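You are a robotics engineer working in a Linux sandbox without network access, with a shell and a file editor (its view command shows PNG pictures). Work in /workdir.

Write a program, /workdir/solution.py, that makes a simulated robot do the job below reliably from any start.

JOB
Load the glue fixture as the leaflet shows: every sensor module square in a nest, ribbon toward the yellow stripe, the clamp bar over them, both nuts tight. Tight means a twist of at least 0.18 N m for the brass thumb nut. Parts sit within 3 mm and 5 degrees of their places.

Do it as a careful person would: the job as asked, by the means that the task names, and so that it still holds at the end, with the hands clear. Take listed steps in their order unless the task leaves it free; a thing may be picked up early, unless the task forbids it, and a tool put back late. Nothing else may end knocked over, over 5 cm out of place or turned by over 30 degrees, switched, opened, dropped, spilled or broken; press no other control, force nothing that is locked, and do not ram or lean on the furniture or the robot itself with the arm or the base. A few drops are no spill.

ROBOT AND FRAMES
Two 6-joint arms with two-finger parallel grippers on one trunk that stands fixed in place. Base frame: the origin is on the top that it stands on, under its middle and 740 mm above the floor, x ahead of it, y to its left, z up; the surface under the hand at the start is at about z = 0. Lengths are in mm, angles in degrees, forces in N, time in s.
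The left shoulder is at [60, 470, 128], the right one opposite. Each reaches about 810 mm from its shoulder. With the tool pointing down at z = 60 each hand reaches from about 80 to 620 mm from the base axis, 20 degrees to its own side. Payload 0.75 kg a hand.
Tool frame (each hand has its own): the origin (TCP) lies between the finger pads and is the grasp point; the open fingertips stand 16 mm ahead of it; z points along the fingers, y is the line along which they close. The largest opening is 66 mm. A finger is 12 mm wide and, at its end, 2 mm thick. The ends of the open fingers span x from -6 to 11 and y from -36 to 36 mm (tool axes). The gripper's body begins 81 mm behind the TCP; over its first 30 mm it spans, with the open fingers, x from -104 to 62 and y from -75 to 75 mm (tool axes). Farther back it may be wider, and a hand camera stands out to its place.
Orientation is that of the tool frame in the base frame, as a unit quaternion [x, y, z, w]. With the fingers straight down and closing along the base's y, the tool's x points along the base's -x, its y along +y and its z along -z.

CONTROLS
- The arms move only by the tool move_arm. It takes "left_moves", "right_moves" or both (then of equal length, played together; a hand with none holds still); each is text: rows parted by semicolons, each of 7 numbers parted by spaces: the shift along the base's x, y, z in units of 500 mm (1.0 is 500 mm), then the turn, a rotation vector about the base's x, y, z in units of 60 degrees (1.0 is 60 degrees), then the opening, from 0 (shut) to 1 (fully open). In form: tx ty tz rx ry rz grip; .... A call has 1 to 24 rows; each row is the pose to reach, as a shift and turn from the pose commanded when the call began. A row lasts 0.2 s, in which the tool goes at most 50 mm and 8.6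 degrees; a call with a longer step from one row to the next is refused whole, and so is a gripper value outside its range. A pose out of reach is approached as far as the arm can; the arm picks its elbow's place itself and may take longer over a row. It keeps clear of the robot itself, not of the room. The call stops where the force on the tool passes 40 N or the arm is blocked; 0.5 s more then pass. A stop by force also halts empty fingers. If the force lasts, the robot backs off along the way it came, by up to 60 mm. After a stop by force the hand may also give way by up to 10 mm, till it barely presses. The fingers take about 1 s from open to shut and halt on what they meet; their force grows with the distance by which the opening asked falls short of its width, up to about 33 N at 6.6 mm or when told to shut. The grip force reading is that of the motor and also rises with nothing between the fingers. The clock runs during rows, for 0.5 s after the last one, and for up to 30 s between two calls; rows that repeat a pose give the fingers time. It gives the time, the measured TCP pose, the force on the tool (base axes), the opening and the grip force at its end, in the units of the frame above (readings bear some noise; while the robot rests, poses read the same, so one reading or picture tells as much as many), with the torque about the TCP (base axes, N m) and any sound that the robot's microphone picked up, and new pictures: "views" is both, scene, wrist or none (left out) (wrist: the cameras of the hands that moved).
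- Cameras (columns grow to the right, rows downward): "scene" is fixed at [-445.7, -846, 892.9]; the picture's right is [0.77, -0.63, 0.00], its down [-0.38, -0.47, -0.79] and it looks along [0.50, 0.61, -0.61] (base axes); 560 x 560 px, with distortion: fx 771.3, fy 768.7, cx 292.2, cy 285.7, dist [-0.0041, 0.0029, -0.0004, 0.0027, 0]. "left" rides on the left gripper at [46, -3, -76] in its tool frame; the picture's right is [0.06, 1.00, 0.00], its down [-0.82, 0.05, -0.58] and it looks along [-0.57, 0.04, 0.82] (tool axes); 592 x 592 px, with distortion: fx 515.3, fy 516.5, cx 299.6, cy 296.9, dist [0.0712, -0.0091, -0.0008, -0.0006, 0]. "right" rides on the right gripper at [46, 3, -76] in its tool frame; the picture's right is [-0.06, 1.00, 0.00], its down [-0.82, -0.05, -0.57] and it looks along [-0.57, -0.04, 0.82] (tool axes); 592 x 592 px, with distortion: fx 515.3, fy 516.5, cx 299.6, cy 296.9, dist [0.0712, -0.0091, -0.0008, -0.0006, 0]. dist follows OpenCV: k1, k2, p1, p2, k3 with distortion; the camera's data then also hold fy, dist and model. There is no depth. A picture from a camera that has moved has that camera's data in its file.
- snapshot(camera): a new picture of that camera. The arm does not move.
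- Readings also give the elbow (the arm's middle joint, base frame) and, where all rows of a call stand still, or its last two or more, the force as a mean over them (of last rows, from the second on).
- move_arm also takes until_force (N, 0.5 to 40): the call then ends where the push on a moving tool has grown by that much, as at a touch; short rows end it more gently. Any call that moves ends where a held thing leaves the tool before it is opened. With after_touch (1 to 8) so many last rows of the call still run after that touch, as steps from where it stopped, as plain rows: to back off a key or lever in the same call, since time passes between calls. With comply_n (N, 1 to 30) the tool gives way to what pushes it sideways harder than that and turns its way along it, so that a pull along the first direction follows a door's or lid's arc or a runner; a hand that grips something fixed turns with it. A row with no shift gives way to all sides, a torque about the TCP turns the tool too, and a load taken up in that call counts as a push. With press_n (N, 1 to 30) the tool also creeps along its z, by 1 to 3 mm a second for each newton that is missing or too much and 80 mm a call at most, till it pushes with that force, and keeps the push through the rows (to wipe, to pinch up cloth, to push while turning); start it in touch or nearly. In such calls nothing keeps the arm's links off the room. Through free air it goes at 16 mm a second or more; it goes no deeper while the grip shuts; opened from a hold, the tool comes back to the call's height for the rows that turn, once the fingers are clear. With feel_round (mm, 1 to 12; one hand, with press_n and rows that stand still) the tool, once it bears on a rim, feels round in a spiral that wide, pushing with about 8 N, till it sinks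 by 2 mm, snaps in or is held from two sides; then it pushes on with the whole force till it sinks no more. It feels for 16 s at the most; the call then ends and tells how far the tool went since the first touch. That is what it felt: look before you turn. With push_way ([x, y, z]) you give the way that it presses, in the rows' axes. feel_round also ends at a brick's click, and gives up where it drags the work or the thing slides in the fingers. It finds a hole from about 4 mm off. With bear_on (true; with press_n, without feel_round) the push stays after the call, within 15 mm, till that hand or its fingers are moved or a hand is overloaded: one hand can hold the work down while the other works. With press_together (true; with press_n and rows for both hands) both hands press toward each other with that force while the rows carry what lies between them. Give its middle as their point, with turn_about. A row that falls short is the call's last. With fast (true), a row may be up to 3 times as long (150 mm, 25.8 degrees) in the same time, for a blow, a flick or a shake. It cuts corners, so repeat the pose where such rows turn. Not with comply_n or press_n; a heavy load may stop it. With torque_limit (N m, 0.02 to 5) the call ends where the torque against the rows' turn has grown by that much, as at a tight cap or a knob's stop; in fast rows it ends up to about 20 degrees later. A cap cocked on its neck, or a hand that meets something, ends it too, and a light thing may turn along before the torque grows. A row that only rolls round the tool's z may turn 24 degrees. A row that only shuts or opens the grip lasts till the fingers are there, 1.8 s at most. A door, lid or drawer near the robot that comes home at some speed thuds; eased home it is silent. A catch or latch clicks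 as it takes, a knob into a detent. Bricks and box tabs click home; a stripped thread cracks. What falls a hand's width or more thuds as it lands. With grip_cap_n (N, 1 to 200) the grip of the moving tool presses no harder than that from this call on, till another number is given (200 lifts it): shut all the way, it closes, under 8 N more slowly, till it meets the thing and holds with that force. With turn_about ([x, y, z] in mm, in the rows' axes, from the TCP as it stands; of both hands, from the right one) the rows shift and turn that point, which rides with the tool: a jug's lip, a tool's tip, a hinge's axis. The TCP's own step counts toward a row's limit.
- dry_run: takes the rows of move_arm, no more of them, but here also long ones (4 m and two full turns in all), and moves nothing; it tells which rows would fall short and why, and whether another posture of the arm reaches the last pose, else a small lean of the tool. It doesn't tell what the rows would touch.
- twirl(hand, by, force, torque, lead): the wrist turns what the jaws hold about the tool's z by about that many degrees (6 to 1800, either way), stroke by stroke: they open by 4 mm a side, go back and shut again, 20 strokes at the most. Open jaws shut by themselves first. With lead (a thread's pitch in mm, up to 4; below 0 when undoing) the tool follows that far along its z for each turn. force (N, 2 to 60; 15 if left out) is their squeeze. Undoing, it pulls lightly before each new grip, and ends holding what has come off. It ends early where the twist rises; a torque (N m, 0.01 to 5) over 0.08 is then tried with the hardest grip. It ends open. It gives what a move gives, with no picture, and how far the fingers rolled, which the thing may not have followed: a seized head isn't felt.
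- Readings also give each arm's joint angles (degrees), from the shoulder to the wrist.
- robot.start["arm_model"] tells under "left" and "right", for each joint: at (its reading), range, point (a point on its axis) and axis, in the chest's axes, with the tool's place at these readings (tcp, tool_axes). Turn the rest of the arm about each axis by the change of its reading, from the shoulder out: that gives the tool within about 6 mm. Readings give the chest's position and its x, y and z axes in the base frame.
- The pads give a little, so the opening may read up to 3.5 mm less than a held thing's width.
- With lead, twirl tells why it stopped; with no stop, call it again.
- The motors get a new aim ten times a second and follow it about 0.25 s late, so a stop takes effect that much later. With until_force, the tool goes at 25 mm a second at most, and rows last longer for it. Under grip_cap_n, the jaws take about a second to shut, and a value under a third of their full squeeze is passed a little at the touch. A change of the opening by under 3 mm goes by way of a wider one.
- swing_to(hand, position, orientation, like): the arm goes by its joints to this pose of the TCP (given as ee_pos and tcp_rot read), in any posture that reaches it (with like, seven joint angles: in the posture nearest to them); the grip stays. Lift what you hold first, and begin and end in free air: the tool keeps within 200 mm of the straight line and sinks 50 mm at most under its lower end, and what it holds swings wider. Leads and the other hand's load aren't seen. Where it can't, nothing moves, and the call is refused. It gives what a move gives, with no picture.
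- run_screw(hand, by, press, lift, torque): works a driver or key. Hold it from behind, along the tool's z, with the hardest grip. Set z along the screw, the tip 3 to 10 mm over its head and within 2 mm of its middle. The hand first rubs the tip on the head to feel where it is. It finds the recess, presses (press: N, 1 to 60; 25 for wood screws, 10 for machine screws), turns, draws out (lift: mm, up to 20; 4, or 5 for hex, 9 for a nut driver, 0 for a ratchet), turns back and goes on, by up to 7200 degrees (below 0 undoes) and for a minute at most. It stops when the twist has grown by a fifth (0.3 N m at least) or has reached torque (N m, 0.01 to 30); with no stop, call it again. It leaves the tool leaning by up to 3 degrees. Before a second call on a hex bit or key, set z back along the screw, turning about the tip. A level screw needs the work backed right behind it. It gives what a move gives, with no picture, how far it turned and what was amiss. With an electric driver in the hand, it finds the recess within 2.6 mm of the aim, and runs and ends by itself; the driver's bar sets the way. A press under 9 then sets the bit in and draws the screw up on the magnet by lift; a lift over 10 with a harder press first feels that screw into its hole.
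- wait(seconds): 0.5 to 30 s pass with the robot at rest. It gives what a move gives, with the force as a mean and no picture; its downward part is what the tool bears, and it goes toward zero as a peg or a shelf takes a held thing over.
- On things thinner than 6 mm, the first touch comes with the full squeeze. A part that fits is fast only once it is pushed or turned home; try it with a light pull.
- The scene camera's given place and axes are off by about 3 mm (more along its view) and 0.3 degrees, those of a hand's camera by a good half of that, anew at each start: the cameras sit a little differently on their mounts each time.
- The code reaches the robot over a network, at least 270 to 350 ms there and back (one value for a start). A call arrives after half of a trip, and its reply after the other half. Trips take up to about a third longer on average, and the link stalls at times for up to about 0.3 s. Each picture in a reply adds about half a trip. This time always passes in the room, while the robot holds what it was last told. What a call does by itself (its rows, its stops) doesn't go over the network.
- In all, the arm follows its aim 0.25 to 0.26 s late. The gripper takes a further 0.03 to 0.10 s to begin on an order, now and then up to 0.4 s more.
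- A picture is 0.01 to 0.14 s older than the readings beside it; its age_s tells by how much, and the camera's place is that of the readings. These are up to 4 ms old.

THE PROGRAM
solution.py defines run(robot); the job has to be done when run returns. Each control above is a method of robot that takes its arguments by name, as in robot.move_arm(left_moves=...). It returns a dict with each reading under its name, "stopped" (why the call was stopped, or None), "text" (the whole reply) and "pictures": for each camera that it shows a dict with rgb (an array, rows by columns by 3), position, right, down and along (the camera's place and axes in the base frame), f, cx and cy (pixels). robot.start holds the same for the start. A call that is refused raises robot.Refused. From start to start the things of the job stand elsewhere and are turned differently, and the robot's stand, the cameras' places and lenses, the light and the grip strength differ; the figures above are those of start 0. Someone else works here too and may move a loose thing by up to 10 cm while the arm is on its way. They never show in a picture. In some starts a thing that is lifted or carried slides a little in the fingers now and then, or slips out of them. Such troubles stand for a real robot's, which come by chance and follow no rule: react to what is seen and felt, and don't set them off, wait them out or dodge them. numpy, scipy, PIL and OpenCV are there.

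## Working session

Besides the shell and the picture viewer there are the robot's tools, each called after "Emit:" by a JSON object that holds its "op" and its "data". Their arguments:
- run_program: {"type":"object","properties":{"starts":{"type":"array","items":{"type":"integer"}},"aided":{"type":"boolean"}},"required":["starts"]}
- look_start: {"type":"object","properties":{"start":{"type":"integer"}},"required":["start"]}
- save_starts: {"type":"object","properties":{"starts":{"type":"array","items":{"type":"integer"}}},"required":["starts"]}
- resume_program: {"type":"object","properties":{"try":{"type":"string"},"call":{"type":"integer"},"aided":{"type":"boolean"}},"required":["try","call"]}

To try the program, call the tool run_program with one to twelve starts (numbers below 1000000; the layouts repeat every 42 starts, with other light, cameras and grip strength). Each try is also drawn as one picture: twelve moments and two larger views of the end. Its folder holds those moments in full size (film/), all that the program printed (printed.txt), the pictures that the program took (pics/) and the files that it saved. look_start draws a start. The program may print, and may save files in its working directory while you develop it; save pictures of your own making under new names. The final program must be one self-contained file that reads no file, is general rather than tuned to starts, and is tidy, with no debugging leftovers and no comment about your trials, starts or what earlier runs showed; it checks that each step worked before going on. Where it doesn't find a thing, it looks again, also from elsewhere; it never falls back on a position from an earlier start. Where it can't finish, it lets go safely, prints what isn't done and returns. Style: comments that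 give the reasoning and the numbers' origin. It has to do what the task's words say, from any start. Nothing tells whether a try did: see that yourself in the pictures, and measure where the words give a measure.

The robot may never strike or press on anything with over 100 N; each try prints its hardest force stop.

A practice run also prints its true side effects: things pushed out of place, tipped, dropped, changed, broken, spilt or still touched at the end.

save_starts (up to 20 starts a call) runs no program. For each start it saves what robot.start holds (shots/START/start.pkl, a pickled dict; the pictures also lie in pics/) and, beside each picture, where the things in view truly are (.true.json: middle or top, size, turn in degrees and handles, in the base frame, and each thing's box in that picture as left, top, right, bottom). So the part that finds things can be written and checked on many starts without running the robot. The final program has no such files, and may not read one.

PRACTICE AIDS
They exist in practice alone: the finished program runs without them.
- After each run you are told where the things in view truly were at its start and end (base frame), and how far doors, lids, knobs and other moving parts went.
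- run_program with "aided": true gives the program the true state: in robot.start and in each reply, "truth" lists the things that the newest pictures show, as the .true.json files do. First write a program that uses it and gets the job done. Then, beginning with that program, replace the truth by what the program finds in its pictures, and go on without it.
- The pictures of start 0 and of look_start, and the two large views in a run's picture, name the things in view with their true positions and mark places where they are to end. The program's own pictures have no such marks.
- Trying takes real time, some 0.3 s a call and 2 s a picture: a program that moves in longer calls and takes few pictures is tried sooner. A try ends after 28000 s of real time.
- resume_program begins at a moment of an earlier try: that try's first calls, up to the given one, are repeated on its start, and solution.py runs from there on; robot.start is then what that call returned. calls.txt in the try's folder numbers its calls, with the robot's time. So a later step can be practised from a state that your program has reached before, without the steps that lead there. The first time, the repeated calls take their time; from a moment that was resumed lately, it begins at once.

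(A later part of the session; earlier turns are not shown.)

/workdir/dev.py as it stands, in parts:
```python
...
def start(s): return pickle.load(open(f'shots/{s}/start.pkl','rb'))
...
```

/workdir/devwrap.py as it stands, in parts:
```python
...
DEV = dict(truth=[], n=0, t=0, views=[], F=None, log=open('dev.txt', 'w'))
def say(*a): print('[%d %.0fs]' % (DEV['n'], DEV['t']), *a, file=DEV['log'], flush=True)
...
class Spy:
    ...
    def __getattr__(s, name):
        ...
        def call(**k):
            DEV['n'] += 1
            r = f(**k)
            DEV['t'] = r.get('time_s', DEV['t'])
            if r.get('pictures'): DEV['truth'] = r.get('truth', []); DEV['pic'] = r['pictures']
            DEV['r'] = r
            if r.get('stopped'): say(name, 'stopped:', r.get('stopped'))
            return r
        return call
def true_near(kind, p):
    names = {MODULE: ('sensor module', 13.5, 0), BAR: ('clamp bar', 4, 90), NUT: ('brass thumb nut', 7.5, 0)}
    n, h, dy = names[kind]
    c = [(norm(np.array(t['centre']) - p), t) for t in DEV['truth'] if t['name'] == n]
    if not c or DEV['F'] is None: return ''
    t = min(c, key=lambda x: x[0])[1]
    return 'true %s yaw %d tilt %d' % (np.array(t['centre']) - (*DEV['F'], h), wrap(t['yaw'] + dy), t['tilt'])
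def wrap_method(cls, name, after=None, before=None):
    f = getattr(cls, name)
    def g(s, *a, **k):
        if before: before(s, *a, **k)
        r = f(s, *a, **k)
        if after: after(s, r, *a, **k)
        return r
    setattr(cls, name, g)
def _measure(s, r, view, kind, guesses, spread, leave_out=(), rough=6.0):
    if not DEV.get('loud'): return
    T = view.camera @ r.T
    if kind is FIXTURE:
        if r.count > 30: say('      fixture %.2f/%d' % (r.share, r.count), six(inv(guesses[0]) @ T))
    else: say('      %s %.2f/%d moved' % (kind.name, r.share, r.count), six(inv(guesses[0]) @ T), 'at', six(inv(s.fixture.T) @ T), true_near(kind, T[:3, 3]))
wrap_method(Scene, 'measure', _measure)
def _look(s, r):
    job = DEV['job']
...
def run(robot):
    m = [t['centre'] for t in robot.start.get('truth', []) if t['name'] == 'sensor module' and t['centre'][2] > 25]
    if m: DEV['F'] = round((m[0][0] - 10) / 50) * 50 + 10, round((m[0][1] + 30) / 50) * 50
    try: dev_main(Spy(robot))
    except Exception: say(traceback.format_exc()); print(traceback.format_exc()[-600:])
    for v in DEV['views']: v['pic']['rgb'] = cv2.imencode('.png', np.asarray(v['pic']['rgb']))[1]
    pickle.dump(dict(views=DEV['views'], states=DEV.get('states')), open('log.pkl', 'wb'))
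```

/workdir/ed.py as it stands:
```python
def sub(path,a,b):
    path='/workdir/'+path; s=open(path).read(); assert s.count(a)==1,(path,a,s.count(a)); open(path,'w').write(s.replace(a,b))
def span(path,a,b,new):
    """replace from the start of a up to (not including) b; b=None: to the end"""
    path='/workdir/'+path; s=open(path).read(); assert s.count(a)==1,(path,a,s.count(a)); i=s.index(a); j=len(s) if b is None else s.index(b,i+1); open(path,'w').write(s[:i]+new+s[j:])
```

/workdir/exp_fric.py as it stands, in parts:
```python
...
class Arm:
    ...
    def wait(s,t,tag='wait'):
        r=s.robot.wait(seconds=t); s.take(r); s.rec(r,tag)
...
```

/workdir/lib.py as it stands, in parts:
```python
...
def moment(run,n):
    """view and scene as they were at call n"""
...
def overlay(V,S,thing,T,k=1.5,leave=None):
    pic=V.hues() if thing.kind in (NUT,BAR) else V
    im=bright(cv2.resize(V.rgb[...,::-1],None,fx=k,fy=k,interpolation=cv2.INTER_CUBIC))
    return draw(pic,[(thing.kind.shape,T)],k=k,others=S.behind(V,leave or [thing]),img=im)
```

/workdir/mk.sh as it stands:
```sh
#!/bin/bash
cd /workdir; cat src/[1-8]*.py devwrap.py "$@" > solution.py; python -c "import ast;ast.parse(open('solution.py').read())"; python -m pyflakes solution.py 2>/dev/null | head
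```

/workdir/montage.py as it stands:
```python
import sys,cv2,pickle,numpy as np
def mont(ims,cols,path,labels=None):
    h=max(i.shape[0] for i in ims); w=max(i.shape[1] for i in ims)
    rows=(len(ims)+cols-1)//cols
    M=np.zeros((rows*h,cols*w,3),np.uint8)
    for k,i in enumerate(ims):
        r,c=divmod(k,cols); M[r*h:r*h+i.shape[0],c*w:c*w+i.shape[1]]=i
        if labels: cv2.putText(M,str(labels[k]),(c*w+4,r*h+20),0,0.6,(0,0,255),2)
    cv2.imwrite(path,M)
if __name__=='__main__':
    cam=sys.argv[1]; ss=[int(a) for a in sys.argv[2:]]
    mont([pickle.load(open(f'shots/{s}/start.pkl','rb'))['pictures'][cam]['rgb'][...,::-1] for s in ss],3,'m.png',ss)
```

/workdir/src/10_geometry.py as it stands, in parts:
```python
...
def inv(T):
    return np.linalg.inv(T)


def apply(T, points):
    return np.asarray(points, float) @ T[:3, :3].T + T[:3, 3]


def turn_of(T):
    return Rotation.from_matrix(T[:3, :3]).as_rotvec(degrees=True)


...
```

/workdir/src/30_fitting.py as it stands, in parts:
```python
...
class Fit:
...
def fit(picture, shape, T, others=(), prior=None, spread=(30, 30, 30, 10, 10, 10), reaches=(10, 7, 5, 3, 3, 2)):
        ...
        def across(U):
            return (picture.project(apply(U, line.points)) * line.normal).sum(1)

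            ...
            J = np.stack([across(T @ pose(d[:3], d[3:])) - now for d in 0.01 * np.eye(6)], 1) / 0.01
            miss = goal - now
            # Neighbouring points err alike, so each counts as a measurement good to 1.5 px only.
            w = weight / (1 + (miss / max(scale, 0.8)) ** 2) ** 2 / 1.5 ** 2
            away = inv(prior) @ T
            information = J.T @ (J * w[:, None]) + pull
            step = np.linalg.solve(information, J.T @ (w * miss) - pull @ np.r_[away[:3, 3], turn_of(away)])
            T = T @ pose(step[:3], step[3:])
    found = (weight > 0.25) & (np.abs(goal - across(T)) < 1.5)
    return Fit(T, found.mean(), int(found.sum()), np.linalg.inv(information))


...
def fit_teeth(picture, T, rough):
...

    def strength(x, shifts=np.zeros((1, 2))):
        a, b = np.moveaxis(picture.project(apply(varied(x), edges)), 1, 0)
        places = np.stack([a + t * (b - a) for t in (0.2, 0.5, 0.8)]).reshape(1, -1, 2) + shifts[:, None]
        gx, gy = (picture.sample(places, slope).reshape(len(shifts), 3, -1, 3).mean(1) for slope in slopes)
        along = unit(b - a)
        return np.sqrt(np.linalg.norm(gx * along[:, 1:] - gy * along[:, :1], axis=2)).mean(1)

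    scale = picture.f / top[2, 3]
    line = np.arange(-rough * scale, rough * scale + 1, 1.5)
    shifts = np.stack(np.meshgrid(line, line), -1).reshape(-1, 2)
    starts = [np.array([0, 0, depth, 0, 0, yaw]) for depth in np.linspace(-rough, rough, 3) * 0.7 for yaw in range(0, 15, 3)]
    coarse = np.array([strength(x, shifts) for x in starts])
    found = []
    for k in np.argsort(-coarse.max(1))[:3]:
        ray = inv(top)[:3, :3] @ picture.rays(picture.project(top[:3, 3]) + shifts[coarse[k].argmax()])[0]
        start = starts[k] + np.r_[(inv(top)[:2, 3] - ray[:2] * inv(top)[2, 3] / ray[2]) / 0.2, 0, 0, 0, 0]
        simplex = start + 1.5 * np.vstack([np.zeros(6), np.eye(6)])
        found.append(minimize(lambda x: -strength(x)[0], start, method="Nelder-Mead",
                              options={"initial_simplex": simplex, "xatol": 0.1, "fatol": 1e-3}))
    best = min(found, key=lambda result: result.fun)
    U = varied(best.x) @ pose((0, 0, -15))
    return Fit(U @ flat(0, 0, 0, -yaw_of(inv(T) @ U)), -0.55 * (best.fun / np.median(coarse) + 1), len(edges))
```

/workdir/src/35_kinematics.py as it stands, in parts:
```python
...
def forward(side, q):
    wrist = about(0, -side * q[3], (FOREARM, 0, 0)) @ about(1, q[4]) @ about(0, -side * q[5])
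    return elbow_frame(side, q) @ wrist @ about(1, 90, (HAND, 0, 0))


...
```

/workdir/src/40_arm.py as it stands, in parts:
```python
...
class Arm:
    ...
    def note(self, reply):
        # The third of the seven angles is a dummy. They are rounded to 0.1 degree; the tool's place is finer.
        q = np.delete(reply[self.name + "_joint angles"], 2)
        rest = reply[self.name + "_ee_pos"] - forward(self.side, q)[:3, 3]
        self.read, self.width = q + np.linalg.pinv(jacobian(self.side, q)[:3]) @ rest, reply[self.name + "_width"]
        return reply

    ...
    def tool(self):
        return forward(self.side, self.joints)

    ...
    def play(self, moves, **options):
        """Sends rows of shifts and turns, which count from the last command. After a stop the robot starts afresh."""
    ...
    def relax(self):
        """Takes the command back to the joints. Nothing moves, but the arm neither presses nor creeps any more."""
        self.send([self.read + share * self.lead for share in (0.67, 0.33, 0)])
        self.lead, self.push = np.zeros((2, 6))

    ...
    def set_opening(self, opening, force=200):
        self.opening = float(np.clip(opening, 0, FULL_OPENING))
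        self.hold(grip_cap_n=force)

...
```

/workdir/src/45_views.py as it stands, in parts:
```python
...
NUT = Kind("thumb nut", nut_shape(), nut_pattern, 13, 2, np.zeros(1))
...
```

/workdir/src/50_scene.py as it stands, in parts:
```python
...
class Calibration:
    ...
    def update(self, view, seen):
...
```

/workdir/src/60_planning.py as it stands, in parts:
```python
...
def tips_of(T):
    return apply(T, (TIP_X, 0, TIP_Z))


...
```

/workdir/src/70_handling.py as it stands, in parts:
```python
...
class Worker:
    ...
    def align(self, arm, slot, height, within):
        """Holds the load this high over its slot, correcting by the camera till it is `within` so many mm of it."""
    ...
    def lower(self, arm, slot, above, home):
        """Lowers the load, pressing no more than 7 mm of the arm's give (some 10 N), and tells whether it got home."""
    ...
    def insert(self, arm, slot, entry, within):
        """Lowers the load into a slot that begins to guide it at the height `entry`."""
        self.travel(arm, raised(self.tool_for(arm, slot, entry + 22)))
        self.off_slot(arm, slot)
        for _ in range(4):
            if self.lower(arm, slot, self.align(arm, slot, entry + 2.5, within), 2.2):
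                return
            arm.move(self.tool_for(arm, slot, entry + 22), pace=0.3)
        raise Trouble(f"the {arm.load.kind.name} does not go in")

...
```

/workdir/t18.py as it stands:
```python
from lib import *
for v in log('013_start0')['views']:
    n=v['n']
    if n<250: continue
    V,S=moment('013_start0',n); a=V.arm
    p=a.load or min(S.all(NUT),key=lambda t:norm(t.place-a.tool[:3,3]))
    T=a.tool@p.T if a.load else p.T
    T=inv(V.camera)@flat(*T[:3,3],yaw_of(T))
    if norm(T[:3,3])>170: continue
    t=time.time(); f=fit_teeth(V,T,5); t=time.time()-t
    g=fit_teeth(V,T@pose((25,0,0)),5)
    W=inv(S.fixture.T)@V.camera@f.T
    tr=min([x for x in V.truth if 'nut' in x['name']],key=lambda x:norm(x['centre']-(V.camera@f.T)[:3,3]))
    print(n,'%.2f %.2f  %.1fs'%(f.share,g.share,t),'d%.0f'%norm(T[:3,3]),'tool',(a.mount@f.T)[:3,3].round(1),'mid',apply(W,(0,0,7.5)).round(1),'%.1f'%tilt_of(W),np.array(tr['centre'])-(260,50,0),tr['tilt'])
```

```bash
cd /workdir; awk '/SCREW/{p=1} p' runs/015_start13/dev.txt | grep -v "opening\|fixture" | cut -c1-190 | head -70
```

```text
[270 667s] SCREW [  0. 118.  36.   0.   0.  90.]
[273 676s]       thumb nut 1.12/126 moved [-0.2 -0.1  0.  -0.4  0.2  0. ] at [  1.5 114.9  79.5  -0.3  -2.6  89.9] true [  0.  115.   78.5] yaw 34 tilt 2
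[273 676s]     off_slot [ 3.  42.7] rel [-3.   0.  42.7 -2.  -1.1 -0.5] tips [ 3.7 -0.   0. ]
[275 681s]       thumb nut 1.06/126 moved [ 0.1 -0.1  0.1 -0.3 -0.3 -0. ] at [ -2.4 121.3  55.5   0.3  -0.4  90.1] true [ -2.  121.   55.5] yaw 34 tilt 1
[275 681s]     off_slot [ 4.2 19.4] rel [ 3.2  2.7 19.4 -0.2 -0.4  0.1] tips [ 3.6  0.  -0.1]
[276 685s]     slow [ 0.6 -2.4  1.7 -0.6 -0.1 -0.1]
[277 687s]     slow [ 0.1 -0.9  0.6  0.1 -0.2  0. ]
[277 687s]     nudge from [ 0.7 -3.4  0.3 -0.5 -0.3 -0.1]
[282 697s]     settled [ 0.  -0.5  0.6  0.5 -0.2  0.1]
[283 698s]       thumb nut 1.04/126 moved [-0.1 -0.1 -0.  -0.3  0.2  0. ] at [ -0.1 118.3  45.9  -0.6   0.5  89.9] true [  0.  118.   45.5] yaw 34 tilt 2
[283 698s]     off_slot [0.2 9.7] rel [ 0.1  0.2  9.7 -0.3  0.7 -0.1] tips [ 3.7  0.1 -0.1]
[284 702s]     pushed [ 0.1 -0.1 -0.2  0.2  0.2  0. ]
[285 704s]     pushed [ 0.1 -0.  -4.2  0.3  0.2  0.2]
[286 708s]     roll 126 0.15 False twist 158.9 M -0.02 tips [  0.3 117.4  41.5] tilt 1.1 w 24.8 lag [ 0.2 -0.3  0.5] F [-1.2, 3.5, 15.1]
[288 712s]     pushed [ 0.3  0.   6.  -0.3  0.1  0.4]
[288 712s]   THREAD True [ -0.1 117.5  42.5]
[291 718s]     roll -319  False twist -159.9 M -0.07 tips [  1.  117.5  42.4] tilt 1.2 w 36.6 lag [ 0.2  1.  -0.2] F [1.2, -2.3, -1.0]
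[291 718s]     nudge from [-1.   0.6  0.  -0.   0.  -0. ]
[296 730s]     roll 320 0.1 False twist 159.7 M -0.06 tips [ -1.  118.2  42.3] tilt 0.8 w 24.9 lag [-0.3  0.9  0.6] F [2.1, -2.1, -0.5]
[299 737s]     roll -320  False twist -159.5 M -0.01 tips [ -1.8 118.9  41.9] tilt 0.7 w 37.9 lag [ 0.2  1.  -0.6] F [1.3, -0.3, -1.3]
[299 737s]     nudge from [ 1.8 -0.9  0.   0.   0.  -0. ]
[303 747s]     roll 320 0.1 False twist 159.1 M -0.09 tips [ -0.1 117.5  41.6] tilt 1.4 w 25.2 lag [-0.4  0.7  0.8] F [2.2, -2.7, 0.0]
[306 754s]     roll -319  False twist -160.0 M -0.05 tips [ -0.5 117.6  42. ] tilt 1.5 w 37.4 lag [ 0.2  0.9 -0.1] F [1.8, -3.6, 0.8]
[308 761s]     roll 320 0.1 False twist 159.5 M -0.08 tips [ -0.  117.6  41.8] tilt 1.5 w 24.4 lag [-0.4  0.7  0.5] F [-0.6, 0.2, 0.6]
[311 768s]     roll -320  False twist -159.7 M -0.02 tips [  0.1 118.2  41.8] tilt 1.4 w 37.8 lag [ 0.2  1.1 -0.2] F [1.2, -1.2, -1.0]
[313 775s]     roll 320 0.1 False twist 159.3 M -0.06 tips [ -0.3 118.   41.4] tilt 1.4 w 25.4 lag [-0.4  0.9  0.9] F [0.3, 0.8, -1.4]
[316 782s]     roll -319  False twist -160.1 M -0.06 tips [ -0.3 118.3  41.6] tilt 1.6 w 37.2 lag [ 0.1  1.  -0.2] F [0.1, -1.3, -0.2]
[318 790s]     roll 320 0.1 False twist 159.1 M -0.08 tips [ -0.4 118.1  41.3] tilt 1.6 w 25.3 lag [-0.5  0.7  0.7] F [-0.7, 0.7, -0.4]
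[321 798s]     roll -320  False twist -159.5 M 0.06 tips [ -0.7 118.4  41. ] tilt 1.6 w 37.3 lag [ 0.2  0.9 -0.5] F [2.8, -3.9, -0.1]
[323 806s]     roll 320 0.1 False twist 159.7 M -0.10 tips [ -0.8 118.3  41.3] tilt 1.6 w 25.0 lag [-0.4  0.8  0.3] F [2.5, -3.0, 0.5]
[326 813s]     roll -319  False twist -159.2 M 0.04 tips [ -1.6 118.   41.3] tilt 1.6 w 37.6 lag [ 0.2  1.  -0.6] F [1.3, -2.8, 0.1]
[326 813s]     nudge from [ 1.6 -0.1  0.   0.  -0.   0. ]
[333 829s] move_arm stopped: stopped in row 10 (left hand): the torque grew by the amount asked; the commanded pose is now the measured one
[333 829s]     roll 320 0.1 True twist -0.6 M 0.11 tips [ -0.3 117.8  41. ] tilt 2.1 w 25.1 lag [0. 0. 0.] F [-0.7, 3.0, -0.2]
[336 834s]     roll -159  False twist -160.9 M -0.06 tips [ -0.4 118.9  41.3] tilt 1.7 w 37.6 lag [-0.1  1.5  0.5] F [-2.1, 4.4, -0.9]
[336 834s]     nudge from [ 0.4 -0.9  0.   0.  -0.   0. ]
[343 852s] move_arm stopped: stopped in row 18 (left hand): the torque grew by the amount asked; the commanded pose is now the measured one
[343 852s]     roll 55 0.3 True twist -126.3 M 0.25 tips [ -1.5 114.6  41.5] tilt 1.9 w 24.2 lag [-0. -0.  0.] F [2.0, -1.5, -0.7]
[349 866s]       thumb nut 1.30/126 moved [-0.2  0.7  0.2  1.7 -0.3  0. ] at [ -0.2 118.7  36.2   1.7  -0.3   0. ] true [  0.  118.   35.5] yaw 6 tilt 0
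[349 866s] PICK right thumb nut [  52.3 -127.8   -0.2   -0.8    0.6    0. ] lean 0 width 25.5
[352 877s]       thumb nut 0.95/74 moved [ 0.2  0.4 -1.  -0.2 -0.1 -0. ] at [-150.9 -229.    -1.2   -0.9    0.5    0.8] true [-151.  -229.     0.5] yaw 162 tilt 0
[352 877s]       thumb nut 0.95/74 moved [ 0.  -0.  -0.  -0.1 -0.1 -0. ] at [-150.9 -229.    -1.2   -1.     0.4    0.8] true [-151.  -229.     0.5] yaw 162 tilt 0
[354 881s]       thumb nut 0.97/127 moved [-0.4  0.5  2.3  0.4  1.7 -0. ] at [-151.3 -228.5    1.1    0.3    1.7    0.7] true [-151.  -229.     0.5] yaw 162 tilt 0
[354 881s]       thumb nut 0.76/127 moved [ 0.  -0.  -0.  -0.1 -0.   0. ] at [-151.3 -228.5    1.     0.3    1.7    0.7] true [-151.  -229.     0.5] yaw 162 tilt 0
[354 881s]       thumb nut 1.02/127 moved [-0.3  2.1  1.   0.2  1.7 -0. ] at [-151.3 -228.5    1.     0.2    1.7    0.7] true [-151.  -229.     0.5] yaw 162 tilt 0
[354 881s]       thumb nut 0.76/127 moved [-0.1  0.   0.1  0.1  0.1 -0. ] at [-151.4 -228.5    1.1    0.3    1.8    0.7] true [-151.  -229.     0.5] yaw 162 tilt 0
[354 881s]       thumb nut 0.34/129 moved [ 2.4 -4.3 -5.8 -1.7  4.2  0.1] at [-140.  -270.7   -5.8   -1.7    4.2    0.8] true [-151.  -229.     0.5] yaw 162 tilt 0
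[354 881s]       thumb nut 0.26/130 moved [-0.2  0.   0.1 -0.2  0.3  0. ] at [-140.1 -270.7   -5.6   -1.9    4.5    0.8] true [-151.  -229.     0.5] yaw 162 tilt 0
[354 881s]       thumb nut 0.25/129 moved [ 2.1  1.7 -0.7  1.4 -1.9  0. ] at [-141.3 -194.7   -0.7    1.4   -1.9    0.8] true [-151.  -229.     0.5] yaw 162 tilt 0
[354 881s]       thumb nut 0.22/129 moved [ 1.1  0.4 -2.2  0.2 -0.7  0. ] at [-140.1 -194.2   -2.8    1.6   -2.5    0.8] true [-151.  -229.     0.5] yaw 162 tilt 0
[354 881s]       thumb nut 0.00/0 moved [ 0. -0.  0. -0. -0.  0.] at [  11.9 -290.4    0.    -0.    -0.     0.8] true [-151.  -229.     0.5] yaw 162 tilt 0
[354 881s]       thumb nut 0.00/0 moved [ 0. -0.  0. -0. -0.  0.] at [  11.9 -290.4    0.    -0.    -0.     0.8] true [-151.  -229.     0.5] yaw 162 tilt 0
[354 881s]       thumb nut 0.00/0 moved [ 0.  0.  0. -0. -0.  0.] at [  13.4 -250.4    0.    -0.    -0.     0.8] true [-151.  -229.     0.5] yaw 162 tilt 0
[354 881s]       thumb nut 0.00/0 moved [ 0.  0.  0. -0. -0.  0.] at [  13.4 -250.4    0.    -0.    -0.     0.8] true [-151.  -229.     0.5] yaw 162 tilt 0
[354 881s]       thumb nut 0.00/0 moved [ 0. -0.  0. -0. -0.  0.] at [ -23.8 -158.9    0.    -0.    -0.     0.8] true [-151.  -229.     0.5] yaw 162 tilt 0
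[354 881s]       thumb nut 0.00/0 moved [ 0. -0.  0. -0. -0.  0.] at [ -23.8 -158.9    0.    -0.    -0.     0.8] true [-151.  -229.     0.5] yaw 162 tilt 0
[354 881s] TROUBLE Trying anew: the thumb nut is not where it was
[355 895s] SEARCH [array([  52.5, -127.4,   -1.2])]
[357 901s]       thumb nut 1.00/48 moved [ 0.3  1.1 -2.6 -0.   0.   0. ] at [-150.6 -228.7   -2.6   -0.     0.     0.8] true [-151.  -229.     0.5] yaw 162 tilt 0
[357 901s]       thumb nut 1.00/48 moved [ 0.   0.  -0.9  0.   0.   0. ] at [-150.5 -228.7   -3.4   -0.     0.     0.8] true [-151.  -229.     0.5] yaw 162 tilt 0
[357 901s]       thumb nut 0.00/0 moved [-0.  0. -0. -0.  0. -0.] at [29.9  5.9 18.  -0.   0.   0.8] true [  0.  118.   35.5] yaw 6 tilt 0
[357 901s]       thumb nut 0.00/0 moved [ 0.  0. -0. -0.  0. -0.] at [29.9  5.9 18.  -0.   0.   0.8] true [  0.  118.   35.5] yaw 6 tilt 0
[357 901s]       thumb nut 0.00/0 moved [ 0.  0. -0. -0.  0. -0.] at [-266.9 -225.4   -0.    -0.     0.     0.8] true [-151.  -229.     0.5] yaw 162 tilt 0
[357 901s]       thumb nut 0.00/0 moved [ 0.  0.  0. -0.  0.  0.] at [-266.9 -225.4   -0.    -0.     0.     0.8] true [-151.  -229.     0.5] yaw 162 tilt 0
[357 901s]       thumb nut 0.00/0 moved [-0.  0.  0. -0.  0. -0.] at [ 24.5 -13.2  18.   -0.    0.    0.8] true [  0.  118.   35.5] yaw 6 tilt 0
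[357 901s]       thumb nut 0.00/0 moved [-0.  0.  0. -0.  0. -0.] at [ 24.5 -13.2  18.   -0.    0.    0.8] true [  0.  118.   35.5] yaw 6 tilt 0
[357 901s]       thumb nut 0.00/0 moved [-0.  0. -0. -0.  0. -0.] at [ -46.9 -224.5   -0.    -0.     0.     0.8] true [-151.  -229.     0.5] yaw 162 tilt 0
[357 901s]       thumb nut 0.00/0 moved [-0. -0. -0. -0.  0.  0.] at [ -46.9 -224.5   -0.    -0.     0.     0.8] true [-151.  -229.     0.5] yaw 162 tilt 0
[357 901s]       thumb nut 0.11/3 moved [ 3.7  0.5  0.1  0.   0.2 -0. ] at [-26.  -79.8  18.1   0.    0.2   0.8] true [-151.  -229.     0.5] yaw 162 tilt 0
[357 901s]       thumb nut 0.18/5 moved [-0. -0.  0.  0. -0.  0.] at [-26.  -79.8  18.1   0.1   0.1   0.8] true [-151.  -229.     0.5] yaw 162 tilt 0
```

```bash
cd /workdir && grep -h "roll 55\|roll.*True\|THREAD" runs/015_start{0,5}/dev.txt | cut -c1-150; grep -n "TROUBLE\|PICK\|INSERT\|ASIDE\|SCREW" runs/015_start0/dev.txt | cut -c1-130; grep -B8 "fixture does not" runs/015_start5/dev.txt | cut -c1-170
```

```text
[587 1257s]   THREAD True [ -1.4 118.5  42.5]
[636 1380s]     roll 320 0.1 True twist 19.6 M 0.03 tips [ -0.5 118.5  41.3] tilt 3.6 w 25.2 lag [ 0. -0. -0.] F [1.8, -1.4, 1.4]
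[644 1396s]     roll 55 0.3 True twist -148.0 M 0.08 tips [ -0.1 117.3  42.6] tilt 3.1 w 24.5 lag [-0. -0. -0.] F [0.5, -0.8, 2.6]
[685 1484s]   THREAD True [  -0.1 -115.    42.4]
[732 1603s]     roll 320 0.1 True twist -69.2 M 0.07 tips [  -1.  -114.    40.8] tilt 3.6 w 25.3 lag [0. 0. 0.] F [-0.9, -1.6, -1.2]
[742 1630s]     roll 55 0.3 True twist -116.8 M 0.05 tips [   0.1 -115.2   43.1] tilt 2.3 w 24.2 lag [0. 0. 0.] F [0.9, 1.1, 0.2]
[366 852s]   THREAD True [  0.3 118.3  44.1]
[428 1000s]     roll 320 0.1 True twist 135.0 M 0.06 tips [ -1.7 124.2  40.8] tilt 0.8 w 23.9 lag [-0. -0. -0.] F [-0.1, -0.7, -0.1]
[438 1022s]     roll 55 0.3 True twist -139.4 M 0.10 tips [  1.  118.6  42.9] tilt 2.9 w 24.7 lag [0. 0. 0.] F [-2.1, -4.2, -2.7]
12:[35 112s] PICK right sensor module [257.5  22.5  18.4   1.7  -0.1 -81.1] lean 0 width 20.3
26:[51 174s] INSERT [  0. -75.  16.   0.   0.   0.] q [ 68.8  39.3  66.   -1.1  75.  150.7]
57:[77 224s] PICK left sensor module [367.9 139.2  -2.2   0.6   1.  146.5] lean 0 width 20.3
70:[94 261s] INSERT [  0. -25.  16.   0.   0.   0.] q [46.9 27.9 90.9  0.6 59.6 11.6]
192:[183 435s] TROUBLE Trying anew: the sensor module does not go in
193:[184 436s] PUT ASIDE
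206:[198 468s] PICK left sensor module [129.7  40.7   0.6   0.    0.  179. ] lean 0 width 20.3
221:[214 499s] INSERT [  0. -25.  16.   0.   0.   0.] q [80.2 23.4 97.   0.2 59.9 79.1]
234:[228 530s] TROUBLE Trying anew: the fixture does not show as it should
235:[229 532s] PUT ASIDE
248:[243 565s] PICK left sensor module [129.8  39.1   0.4   0.    0.  179.1] lean 0 width 20.3
263:[258 593s] INSERT [  0. -25.  16.   0.   0.   0.] q [80.  23.9 96.6  0.5 59.6 78.9]
386:[344 757s] TROUBLE Trying anew: the sensor module does not go in
387:[345 758s] PUT ASIDE
400:[359 790s] PICK left sensor module [130.2  41.8   0.2   0.    0.  179.7] lean 0 width 20.3
415:[375 820s] INSERT [  0. -25.  16.   0.   0.   0.] q [80.1 23.3 97.2  0.2 59.2 79.7]
435:[395 860s] PICK left sensor module [383.2 271.   -2.    0.5   1.9 153.1] lean 0 width 20.3
447:[412 892s] INSERT [ 0. 25. 16.  0.  0.  0.] q [ 31.8  15.5 109.2   0.3  55.8   5.1]
469:[435 938s] PICK left sensor module [408.  347.6  -1.5   0.6   0.9 154. ] lean 0 width 20.3
481:[452 971s] INSERT [ 0. 75. 16.  0.  0.  0.] q [ 19.8  13.4 113.2  -0.3  52.8  -6.8]
506:[477 1019s] PICK right clamp bar [ 134.8 -272.5    1.9    0.4   -1.3   37.7] lean -12 width 45.8
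518:[494 1053s] INSERT [ 0.  0. 28.  0.  0.  0.] q [ 57.8 -18.3 151.   15.9  44.3 -80.9]
549:[518 1096s] PICK right thumb nut [ 364.  -103.8   -2.3   -0.2   -0.     0. ] lean 0 width 25.5
574:[548 1166s] PICK left thumb nut [120.3  -1.6  -0.3   0.    0.   29.5] lean 0 width 25.5
588:[563 1204s] SCREW [  0. 118.  36.  -0.  -0. -90.]
654:[650 1410s] PICK right thumb nut [ 393.6 -202.4   -1.8   -0.5   -0.1   -0. ] lean 0 width 25.5
666:[667 1445s] SCREW [  -0. -118.   36.    0.    0.   60.]
[129 324s]       sensor module 0.61/213 moved [0.  0.1 0.3 0.3 0.3 0.1] at [  0.7 -24.2  26.6  -0.5   0.8   0.3] true [  0.  -24.   25.5] yaw 0 tilt 1
[129 324s]       fixture 0.69/372 [ 0.3 -0.1  0.3 -0.1 -0.8 -0. ]
[129 324s]     off_slot [ 1.2 10.9] rel [ 0.6  0.9 10.4 -0.5  1.1  0.3] tips [-0.1 -0.3  4.5]
[130 327s]     slow [ 0.5  0.9  5.   0.6 -0.7 -0.3]
[130 327s]     nudge from [ 0.5  0.9  1.   0.6 -0.7 -0.3]
[135 335s]     settled [-1.5 -0.2  1.5  0.4  0.2  0.3]
[136 336s]       sensor module 0.65/233 moved [-0.   0.1 -0.   0.1  0.1  0. ] at [  1.4 -25.   21.2  -0.3  -0.1  -0.3] true [  1.  -25.   20.5] yaw 0 tilt 1
[136 336s]       fixture 0.51/265 [ 0.2 -0.1 -0.1 -0.3 -0.2 -0.3]
[136 336s] TROUBLE Trying anew: the fixture does not show as it should
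--
[171 408s]       fixture 0.74/398 [ 0.3 -0.  -0.3 -0.1 -0.4  0. ]
[171 408s]     off_slot [ 2.2 12.7] rel [ 2.   0.9 12.3 -0.4  0.9  0.3] tips [ 0.  -0.2  4.9]
[172 411s]     slow [-0.1 -0.2  2.9  0.4 -0.2 -0.1]
[173 413s]     slow [ 1.   1.6  3.3  0.3 -0.3  0. ]
[173 413s]     nudge from [ 0.9  1.4  3.   0.7 -0.5 -0. ]
[178 421s]     settled [-0.5 -0.7  3.6 -0.  -0.3  0.1]
[179 422s]       sensor module 0.64/231 moved [-0.   0.  -0.   0.1  0.1  0. ] at [  0.2 -24.4  19.    0.1   0.4  -0. ] true [  0.  -24.   18.5] yaw 0 tilt 1
[179 422s]       fixture 0.58/313 [ 0.3 -0.7 -1.2 -1.8  0.8 -0.2]
[179 422s] TROUBLE Trying anew: the fixture does not show as it should
```

```bash
cd /workdir && sed -n '70,125p' runs/015_start0/dev.txt | grep -v "sensor module 0" | cut -c1-130; python - <<'E'
from lib import *
ims=[]
for run,n in (('015_start5',136),('015_start5',179),('015_start0',228),('015_start0',120)):
    V,S=moment(run,n)
    ims.append(overlay(V,S,S.fixture,inv(V.camera)@S.fixture.T,k=1.3))
cv2.imwrite('m.png',np.vstack([np.hstack(ims[:2]),np.hstack(ims[2:])]))
E
```

```text
[94 261s] INSERT [  0. -25.  16.   0.   0.   0.] q [46.9 27.9 90.9  0.6 59.6 11.6]
[98 273s]       fixture 0.83/488 [-0.1  0.3 -1.3 -0.2 -0.5 -0. ]
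[98 273s]     off_slot [ 2.  55.1] rel [ 0.5 -1.9 53.7  2.   3.3 -0.3] tips [-1.9 -0.2 -0.2]
[100 277s]       fixture 0.69/380 [ 0.5 -0.3  0.1 -0.  -0.3  0.1]
[100 277s]     off_slot [ 2.8 16.6] rel [ 1.  -2.5 16.4 -0.   0.8 -0.5] tips [-1.9 -0.2 -0.5]
[101 279s]     slow [-0.2 -1.2  3.8 -0.5  0.3  0.1]
[101 279s]     nudge from [-0.2 -1.2 -0.2 -0.5  0.3  0.1]
[106 288s]     settled [-1.3  0.6  1.3  0.1  0.8  0. ]
[107 289s]       fixture 0.64/335 [ 0.   0.2 -0.2 -0.  -0.   0.1]
[107 289s]     off_slot [0.9 6. ] rel [ 0.6  0.6  5.8  0.6 -0.5 -0.2] tips [-1.9 -0.3 -0.6]
[108 292s]     pushed [-0.4  0.6 -5.2  0.3  0.1  0.1]
[109 293s]       fixture 0.64/343 [-0.2  0.2 -0.2  1.2  0.5 -0.2]
[109 293s]     off_slot [1.3 5.1] rel [ 1.3 -0.   4.7  0.5 -0.8 -0.3] tips [-2.  -0.4 -0.6]
[109 293s]     nudge from [-1.1  0.1 -4.7 -0.5  0.8  0.3]
[111 298s]     pushed [-1.7  0.7 -6.9  0.3  0.3  0.2]
[112 299s]       fixture 0.64/338 [ 0.1 -0.1  0.5  0.9  0.3 -0.1]
[112 299s]     off_slot [1.3 5. ] rel [ 1.2  0.1  4.7  0.5 -0.6 -0.1] tips [-1.9 -0.5 -0.6]
[112 299s]     nudge from [-1.1  0.1 -4.6 -0.5  0.6  0.1]
[114 303s]       fixture 0.64/335 [ 0.   0.   0.4  0.8  0.3 -0.1]
[114 303s]     off_slot [1.3 5. ] rel [ 1.2  0.1  4.7  0.2 -0.7 -0. ] tips [-2.  -0.4 -0.6]
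[114 303s]     nudge from [-1.1 -0.  -4.7 -0.2  0.7  0. ]
[116 306s]       fixture 0.65/344 [ 0.   0.1  0.4  0.7  0.2 -0.1]
[116 306s]     off_slot [1.2 4.9] rel [ 1.2  0.1  4.7 -0.1 -0.6  0. ] tips [-1.9 -0.4 -0.6]
[116 306s]     nudge from [-1.  -0.1 -4.6  0.1  0.6 -0. ]
[120 313s]       fixture 0.70/404 [ 0.3 -0.4  0.5 -0.8 -0.4  0.2]
[120 313s]     off_slot [ 0.8 17.1] rel [ 0.4  0.7 17.  -0.   0.1  0.1] tips [-2.  -0.3 -0.6]
[121 317s]     slow [ 0.5 -0.4 -1.5  0.4  0.3  0.5]
[122 319s]     slow [ 1.1 -1.3  2.  -0.5 -0.2  0. ]
[122 319s]     nudge from [ 1.6 -1.7  1.7 -0.   0.1  0.5]
[124 323s]     settled [-0.  -0.3  2.1  0.5  0.6 -0.1]
[125 324s]       fixture 0.74/384 [-0.2  0.6  0.1  0.9  0.1 -0.2]
[125 324s]     off_slot [0.3 5.2] rel [ 0.3 -0.1  5.  -0.3 -0.6  0.1] tips [-1.9 -0.4 -0.6]
[126 328s]     pushed [-0.1  0.4 -6.2  0.4  0.2  0.1]
[127 329s]       fixture 0.71/374 [ 0.1 -0.   0.   0.7  0.  -0.2]
[127 329s]     off_slot [0.6 4.7] rel [ 0.4 -0.4  4.4 -0.7 -0.7  0. ] tips [-1.9 -0.4 -0.5]
[127 329s]     nudge from [-0.2  0.3 -4.3  0.7  0.7 -0. ]
[129 332s]       fixture 0.64/338 [ 0.1 -0.1  0.2  0.1 -0.1  0. ]
[129 332s]     off_slot [0.5 4.5] rel [ 0.4 -0.3  4.2 -0.7 -0.6  0.1] tips [-1.9 -0.4 -0.6]
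[129 332s]     nudge from [-0.2  0.1 -4.1  0.7  0.6 -0.1]
[131 336s]       fixture 0.63/331 [ 0.1 -0.2  0.1 -0.4 -0.2  0. ]
[131 336s]     off_slot [0.4 4.2] rel [ 0.3 -0.2  3.9 -0.8 -0.3  0.1] tips [-1.9 -0.4 -0.5]
[131 336s]     nudge from [-0.2 -0.  -3.9  0.8  0.3 -0.1]
[133 340s]       fixture 0.72/377 [-0.1  0.3 -0.1  0.7  0.1 -0.1]
```

View /workdir/m.png

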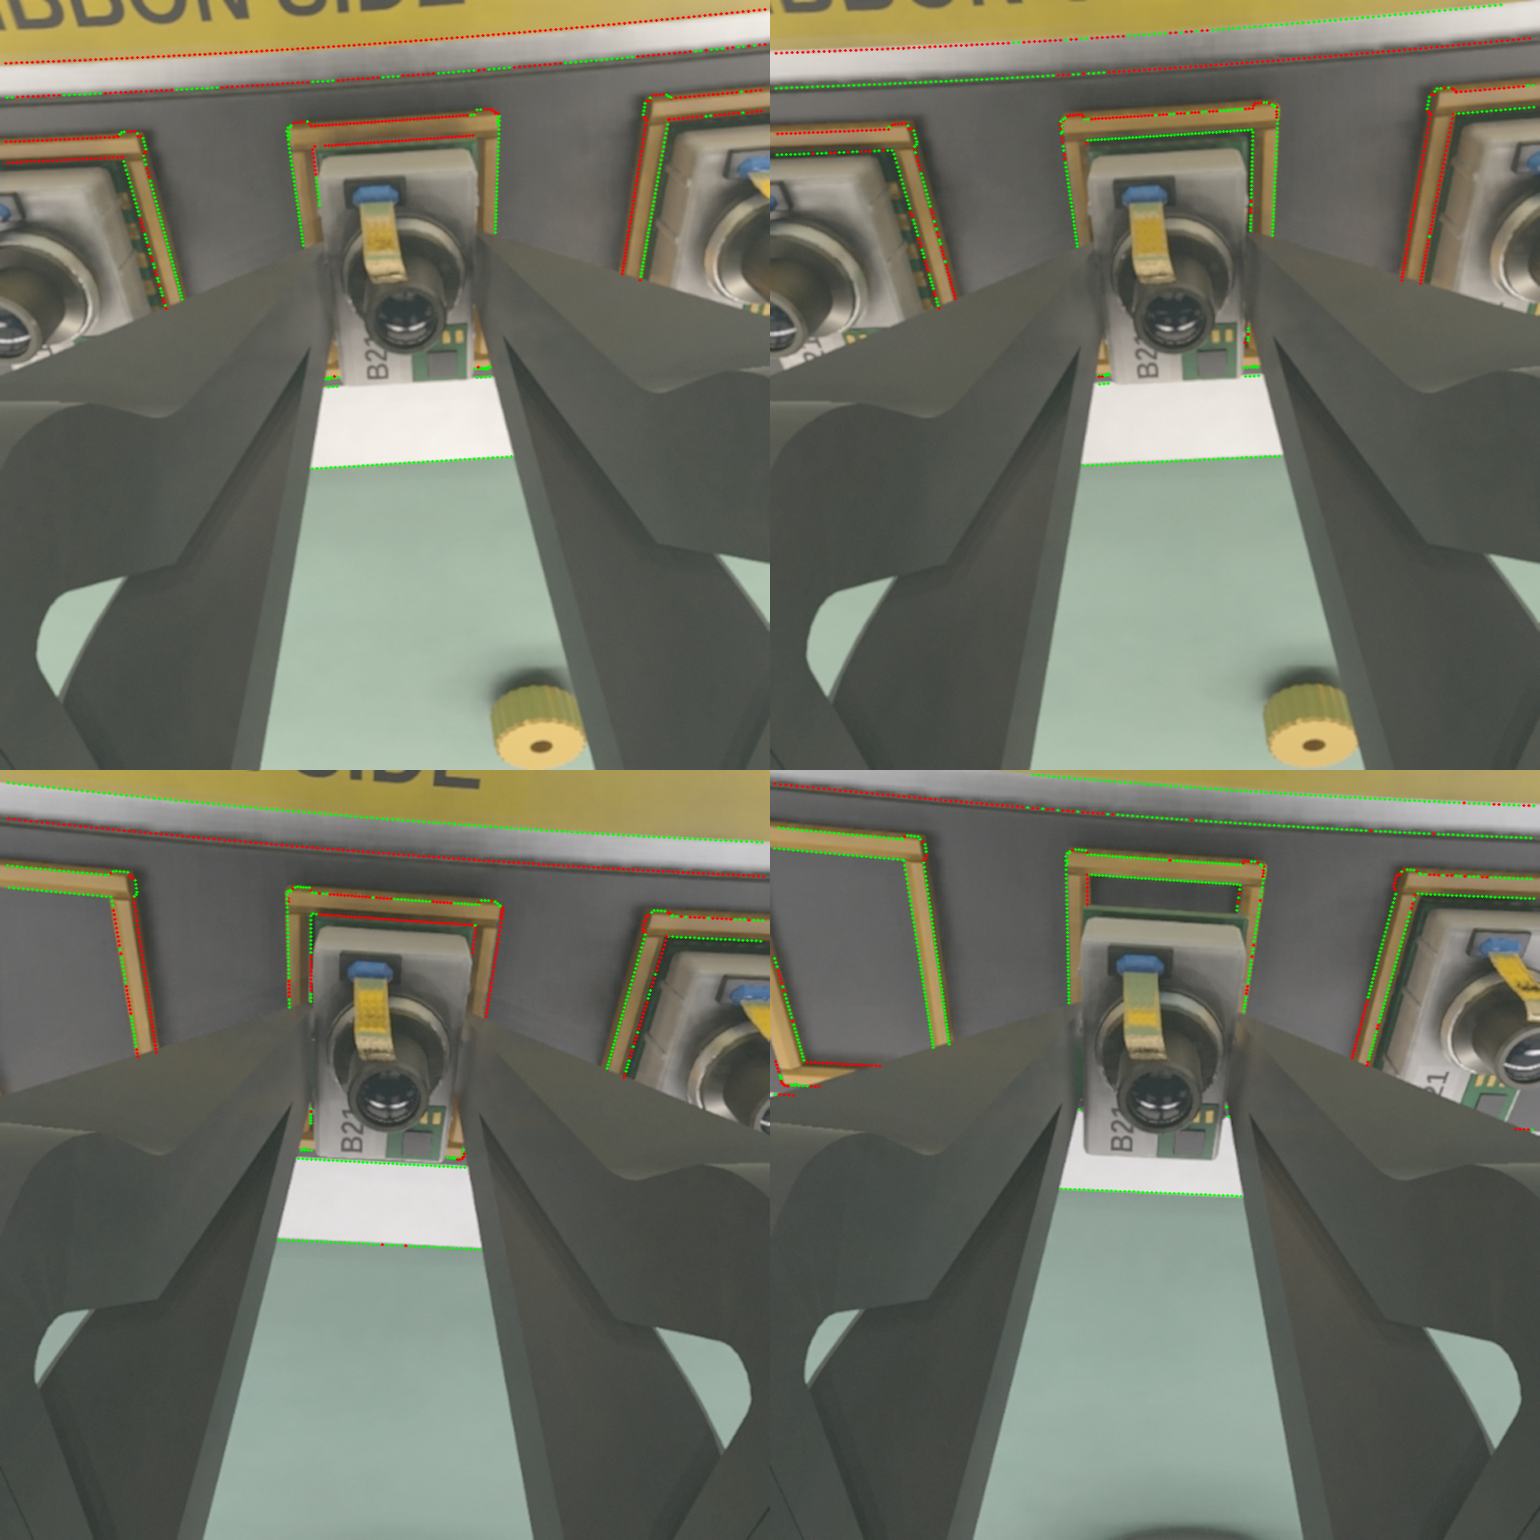

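```bash
cd /workdir && for r in 0 5 13; do awk '/PICK/{p=1} /INSERT|SCREW|SET DOWN|TROUBLE/{p=0} p' runs/015_start$r/dev.txt | grep "PICK\|slow\|settled" | sed -E 's/^\[[0-9]+ [0-9]+s\] +//' | awk '{ if ($1=="PICK") printf "\n%s %s:", $2,$3; else { gsub(/[\[\]]/," "); printf " %s(%s %s %s)", substr($1,1,2), $2,$3,$4 } }' | head -12; done
```

```text
right sensor: sl(1.1 -0.1 8.4) sl(1.3 0.8 5.2) se(2. -0.7 2.8)
left sensor: sl(0.2 0.7 2.3) sl(-0.6 -0.6 0.8) sl(1.7 -1.9 6.1) se(0.7 0.1 6.8)
left sensor: sl(-0.2 -1.5 1.6) sl(-0.2 -2.1 2.5) sl(0.9 -2.2 2.4) se(0.1 -0.5 3.7)
left sensor: sl(0.7 0.4 0.6) sl(-0.3 -1.3 1.1) sl(0.3 -2.3 3.2) se(0.2 -0.1 4.8)
left sensor: sl(0.1 0.5 1.3) sl(-0.5 -1. 0.4) sl(0.4 -1.8 2.6) se(0.2 0.1 3.2)
left sensor: sl(-0.1 -0.5 0.6) sl(2.1 -0.6 2.8) sl(-1.5 1. 1.) se(1.2 0.8 1.6)
left sensor: sl(1.7 -0.7 1.5) sl(1.1 -0.5 2.6) sl(2.7 -0.7 2.8) se(-1.4 0.6 3.8)
right clamp: sl(2.3 2.8 2.) sl(-0.3 0.1 -0.3) sl(-1.3 -1.1 -0.2) se(0.1 0.2 -2.)
right thumb: sl(-0. 1.7 -0.2) sl(2.5 1.7 2.8) sl(-1.2 -1.6 -0.4) se(0.7 0.4 -0.5)
left thumb: sl(0.9 -0.7 7.1) sl(1.3 -2.1 3.4) se(0.9 0.2 2.6)
right thumb: sl(-0.2 0.8 0.7) sl(0.2 0.4 0.6) sl(2.6 -0.3 2.8) se(0.8 -0.1 2.3)
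right sensor: sl(-0.5 0.8 1.9) sl(1.2 0.8 0.8) sl(0.2 0.5 0.9) se(-0.1 0.1 1.1)
right sensor: sl(0.2 1.7 8.8) sl(0.2 3.2 3.2) se(0. 1. 0.4)
right sensor: sl(2.5 1.8 2.8) sl(0.2 0.4 1.8) sl(0. 0.8 2.3) se(0. 0.2 1.7)
right sensor: sl(1.4 1. 1.7) sl(0.9 1.6 1.4) sl(1. 0.9 1.) se(0.5 -0.8 1.4)
right sensor: sl(-0.2 0.2 0.1) sl(2.1 1. 1.3) sl(0.3 0.5 1.2) se(0.3 -0.8 1.3)
left sensor: sl(1.4 -0.4 2.3) sl(-0.3 -1.1 2.4) sl(0.6 -0.4 3.6) se(-0.1 -0.1 4.5)
right clamp: sl(1.4 -0.3 3.) sl(0.6 0.4 1.9) se(1.2 0.4 1.6)
right thumb:
right thumb:
right thumb: sl(-0.4 1.2 4.7) sl(1.1 1.6 2.7) sl(0.3 1.2 2.6) se(0. 0.3 2.6)
right thumb:

left sensor: sl(-0.9 0.2 -0.) sl(0.2 0.2 0.) sl(0.4 -1. 3.3) se(-0.7 1.4 4.)
left sensor: sl(1.8 -2.1 -0.2) sl(0.3 -1.7 2.1) sl(2. -2.2 3.3) se(-0.9 0.6 3.4)
left sensor: sl(-1.3 -2.6 2.1) sl(0.4 -2.3 2.4) sl(0.1 -3.7 1.5) se(-0.6 -0.3 2.3)
left sensor: sl(1. 0.9 0.1) sl(2.9 -1.3 2.8) sl(-2.5 1.4 1.8) se(-0.6 -0.1 1.6)
right clamp: sl(3.4 1.2 4.9) sl(-0.2 1.1 0.8) sl(0.2 0.4 -0.2) se(1.5 0.6 -0.9)
left thumb:
left thumb:
left thumb:
left thumb: sl(1. -1.5 4.6) sl(1.2 -0.5 0.9) sl(0.1 -0.6 2.7) se(-0.3 0.1 2.6)
right thumb:
right thumb:
```

```bash
cd /workdir && python - <<'E'
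from ed import *
sub('src/30_fitting.py','''    found = (weight > 0.25) & (np.abs(goal - across(T)) < 1.5)
''','''    # The shapes are good to 0.5 mm, which from close by is more than the edges' 1.5 px.
    found = (weight > 0.25) & (np.abs(goal - across(T)) < np.maximum(1.5, 0.5 * picture.f / apply(T, line.points)[:, 2]))
''')
sub('src/30_fitting.py','''    scale = picture.f / top[2, 3]
    line = np.arange(-rough * scale, rough * scale + 1, 1.5)
    shifts = np.stack(np.meshgrid(line, line), -1).reshape(-1, 2)
''','''    def grid(half, step):
        line = np.arange(-half, half + step, step) * picture.f / top[2, 3]
        return np.stack(np.meshgrid(line, line), -1).reshape(-1, 2)

    shifts = grid(rough, 0.3)
''')
sub('src/30_fitting.py','''-0.55 * (best.fun / np.median(coarse) + 1), len(edges))''','''-0.55 * (best.fun / np.median(strength(best.x, grid(6, 1))) + 1), len(edges))''')
sub('src/70_handling.py','''            if self.lower(arm, slot, self.align(arm, slot, entry + 2.5, within), 2.2):''','''            if self.lower(arm, slot, self.align(arm, slot, entry + 2.5, within), 2.2):''')
sub('devwrap.py',"""            DEV['r'] = r
""","""            DEV['r'] = r
            if name == 'move_arm':
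                h = 'left' if 'left_moves' in k else 'right'
                DEV.setdefault('calls', []).append((DEV['n'], h, np.array([x.split() for x in k[h + '_moves'].split(';')], float), r['time_s'], r[h + '_joint angles'], r[h + '_ee_pos'], r['stopped'], r[h + '_wrist_force']))
""")
sub('devwrap.py',"states=DEV.get('states'))","states=DEV.get('states'), calls=DEV.get('calls'), start={k: v for k, v in robot.start.items() if k != 'pictures'})")
sub('devwrap.py',"    if not DEV.get('loud'): return\n","    if not DEV.get('loud') or r.count < 12 or (DEV.get('detecting') and r.share < .6): return\n")
sub('devwrap.py',"wrap_method(Scene, 'measure', _measure)","wrap_method(Scene, 'measure', _measure)\nwrap_method(Scene, 'detect', lambda *a, **k: DEV.update(detecting=0), lambda *a, **k: DEV.update(detecting=1))")
E
cat > probe.py <<'E'

def _probe(s, r, arm, slot):
    def yaw():
        s.robot.snapshot(camera=arm.name)
        return true_near(NUT, tips_of(arm.tool))
    say('PROBE', yaw())
    arm.set_opening(0)
    for k in range(14):
        arm.play([np.r_[0, 0, 0, 1.5 * arm.facing[:3, 2]]] * 2)
        M = np.mean([np.array(arm.note(s.robot.wait(seconds=0.5))[arm.name + '_moment']) @ arm.tool[:3, 2] for _ in range(3)])
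        say('PROBE', k, 'twist %.1f M %.2f lag %.1f' % (arm.twist, M, turn_of(inv(forward(arm.side, arm.read)) @ arm.facing)[2]), yaw())
        if abs(M) > .55: break
    arm.relax(); arm.set_opening(37)
wrap_method(Worker, 'run_down', _probe)
E
./mk.sh probe.py; python t18.py | awk '{print $1,$2,$3}' | tr '\n' ';'
```

```text
250 1.04 0.13;252 1.12 0.11;263 1.34 0.20;266 1.62 0.41;268 1.44 0.25;275 1.03 0.11;279 0.93 0.13;281 1.13 0.12;292 1.18 0.22;295 1.18 0.30;297 1.26 0.20;305 1.27 0.27;313 1.14 0.37;321 1.07 0.25;325 0.58 0.29;327 1.08 0.28;329 0.28 0.13;331 0.24 0.14;333 0.24 0.15;335 0.25 0.15;342 1.06 0.13;344 1.29 0.14;354 1.31 0.17;357 1.30 0.27;359 1.31 0.17;369 1.29 0.32;377 1.24 0.24;383 1.28 0.22;391 0.70 0.19;393 0.69 0.20;395 0.24 0.26;397 0.20 0.24;399 0.21 0.23;401 0.21 0.23;
```

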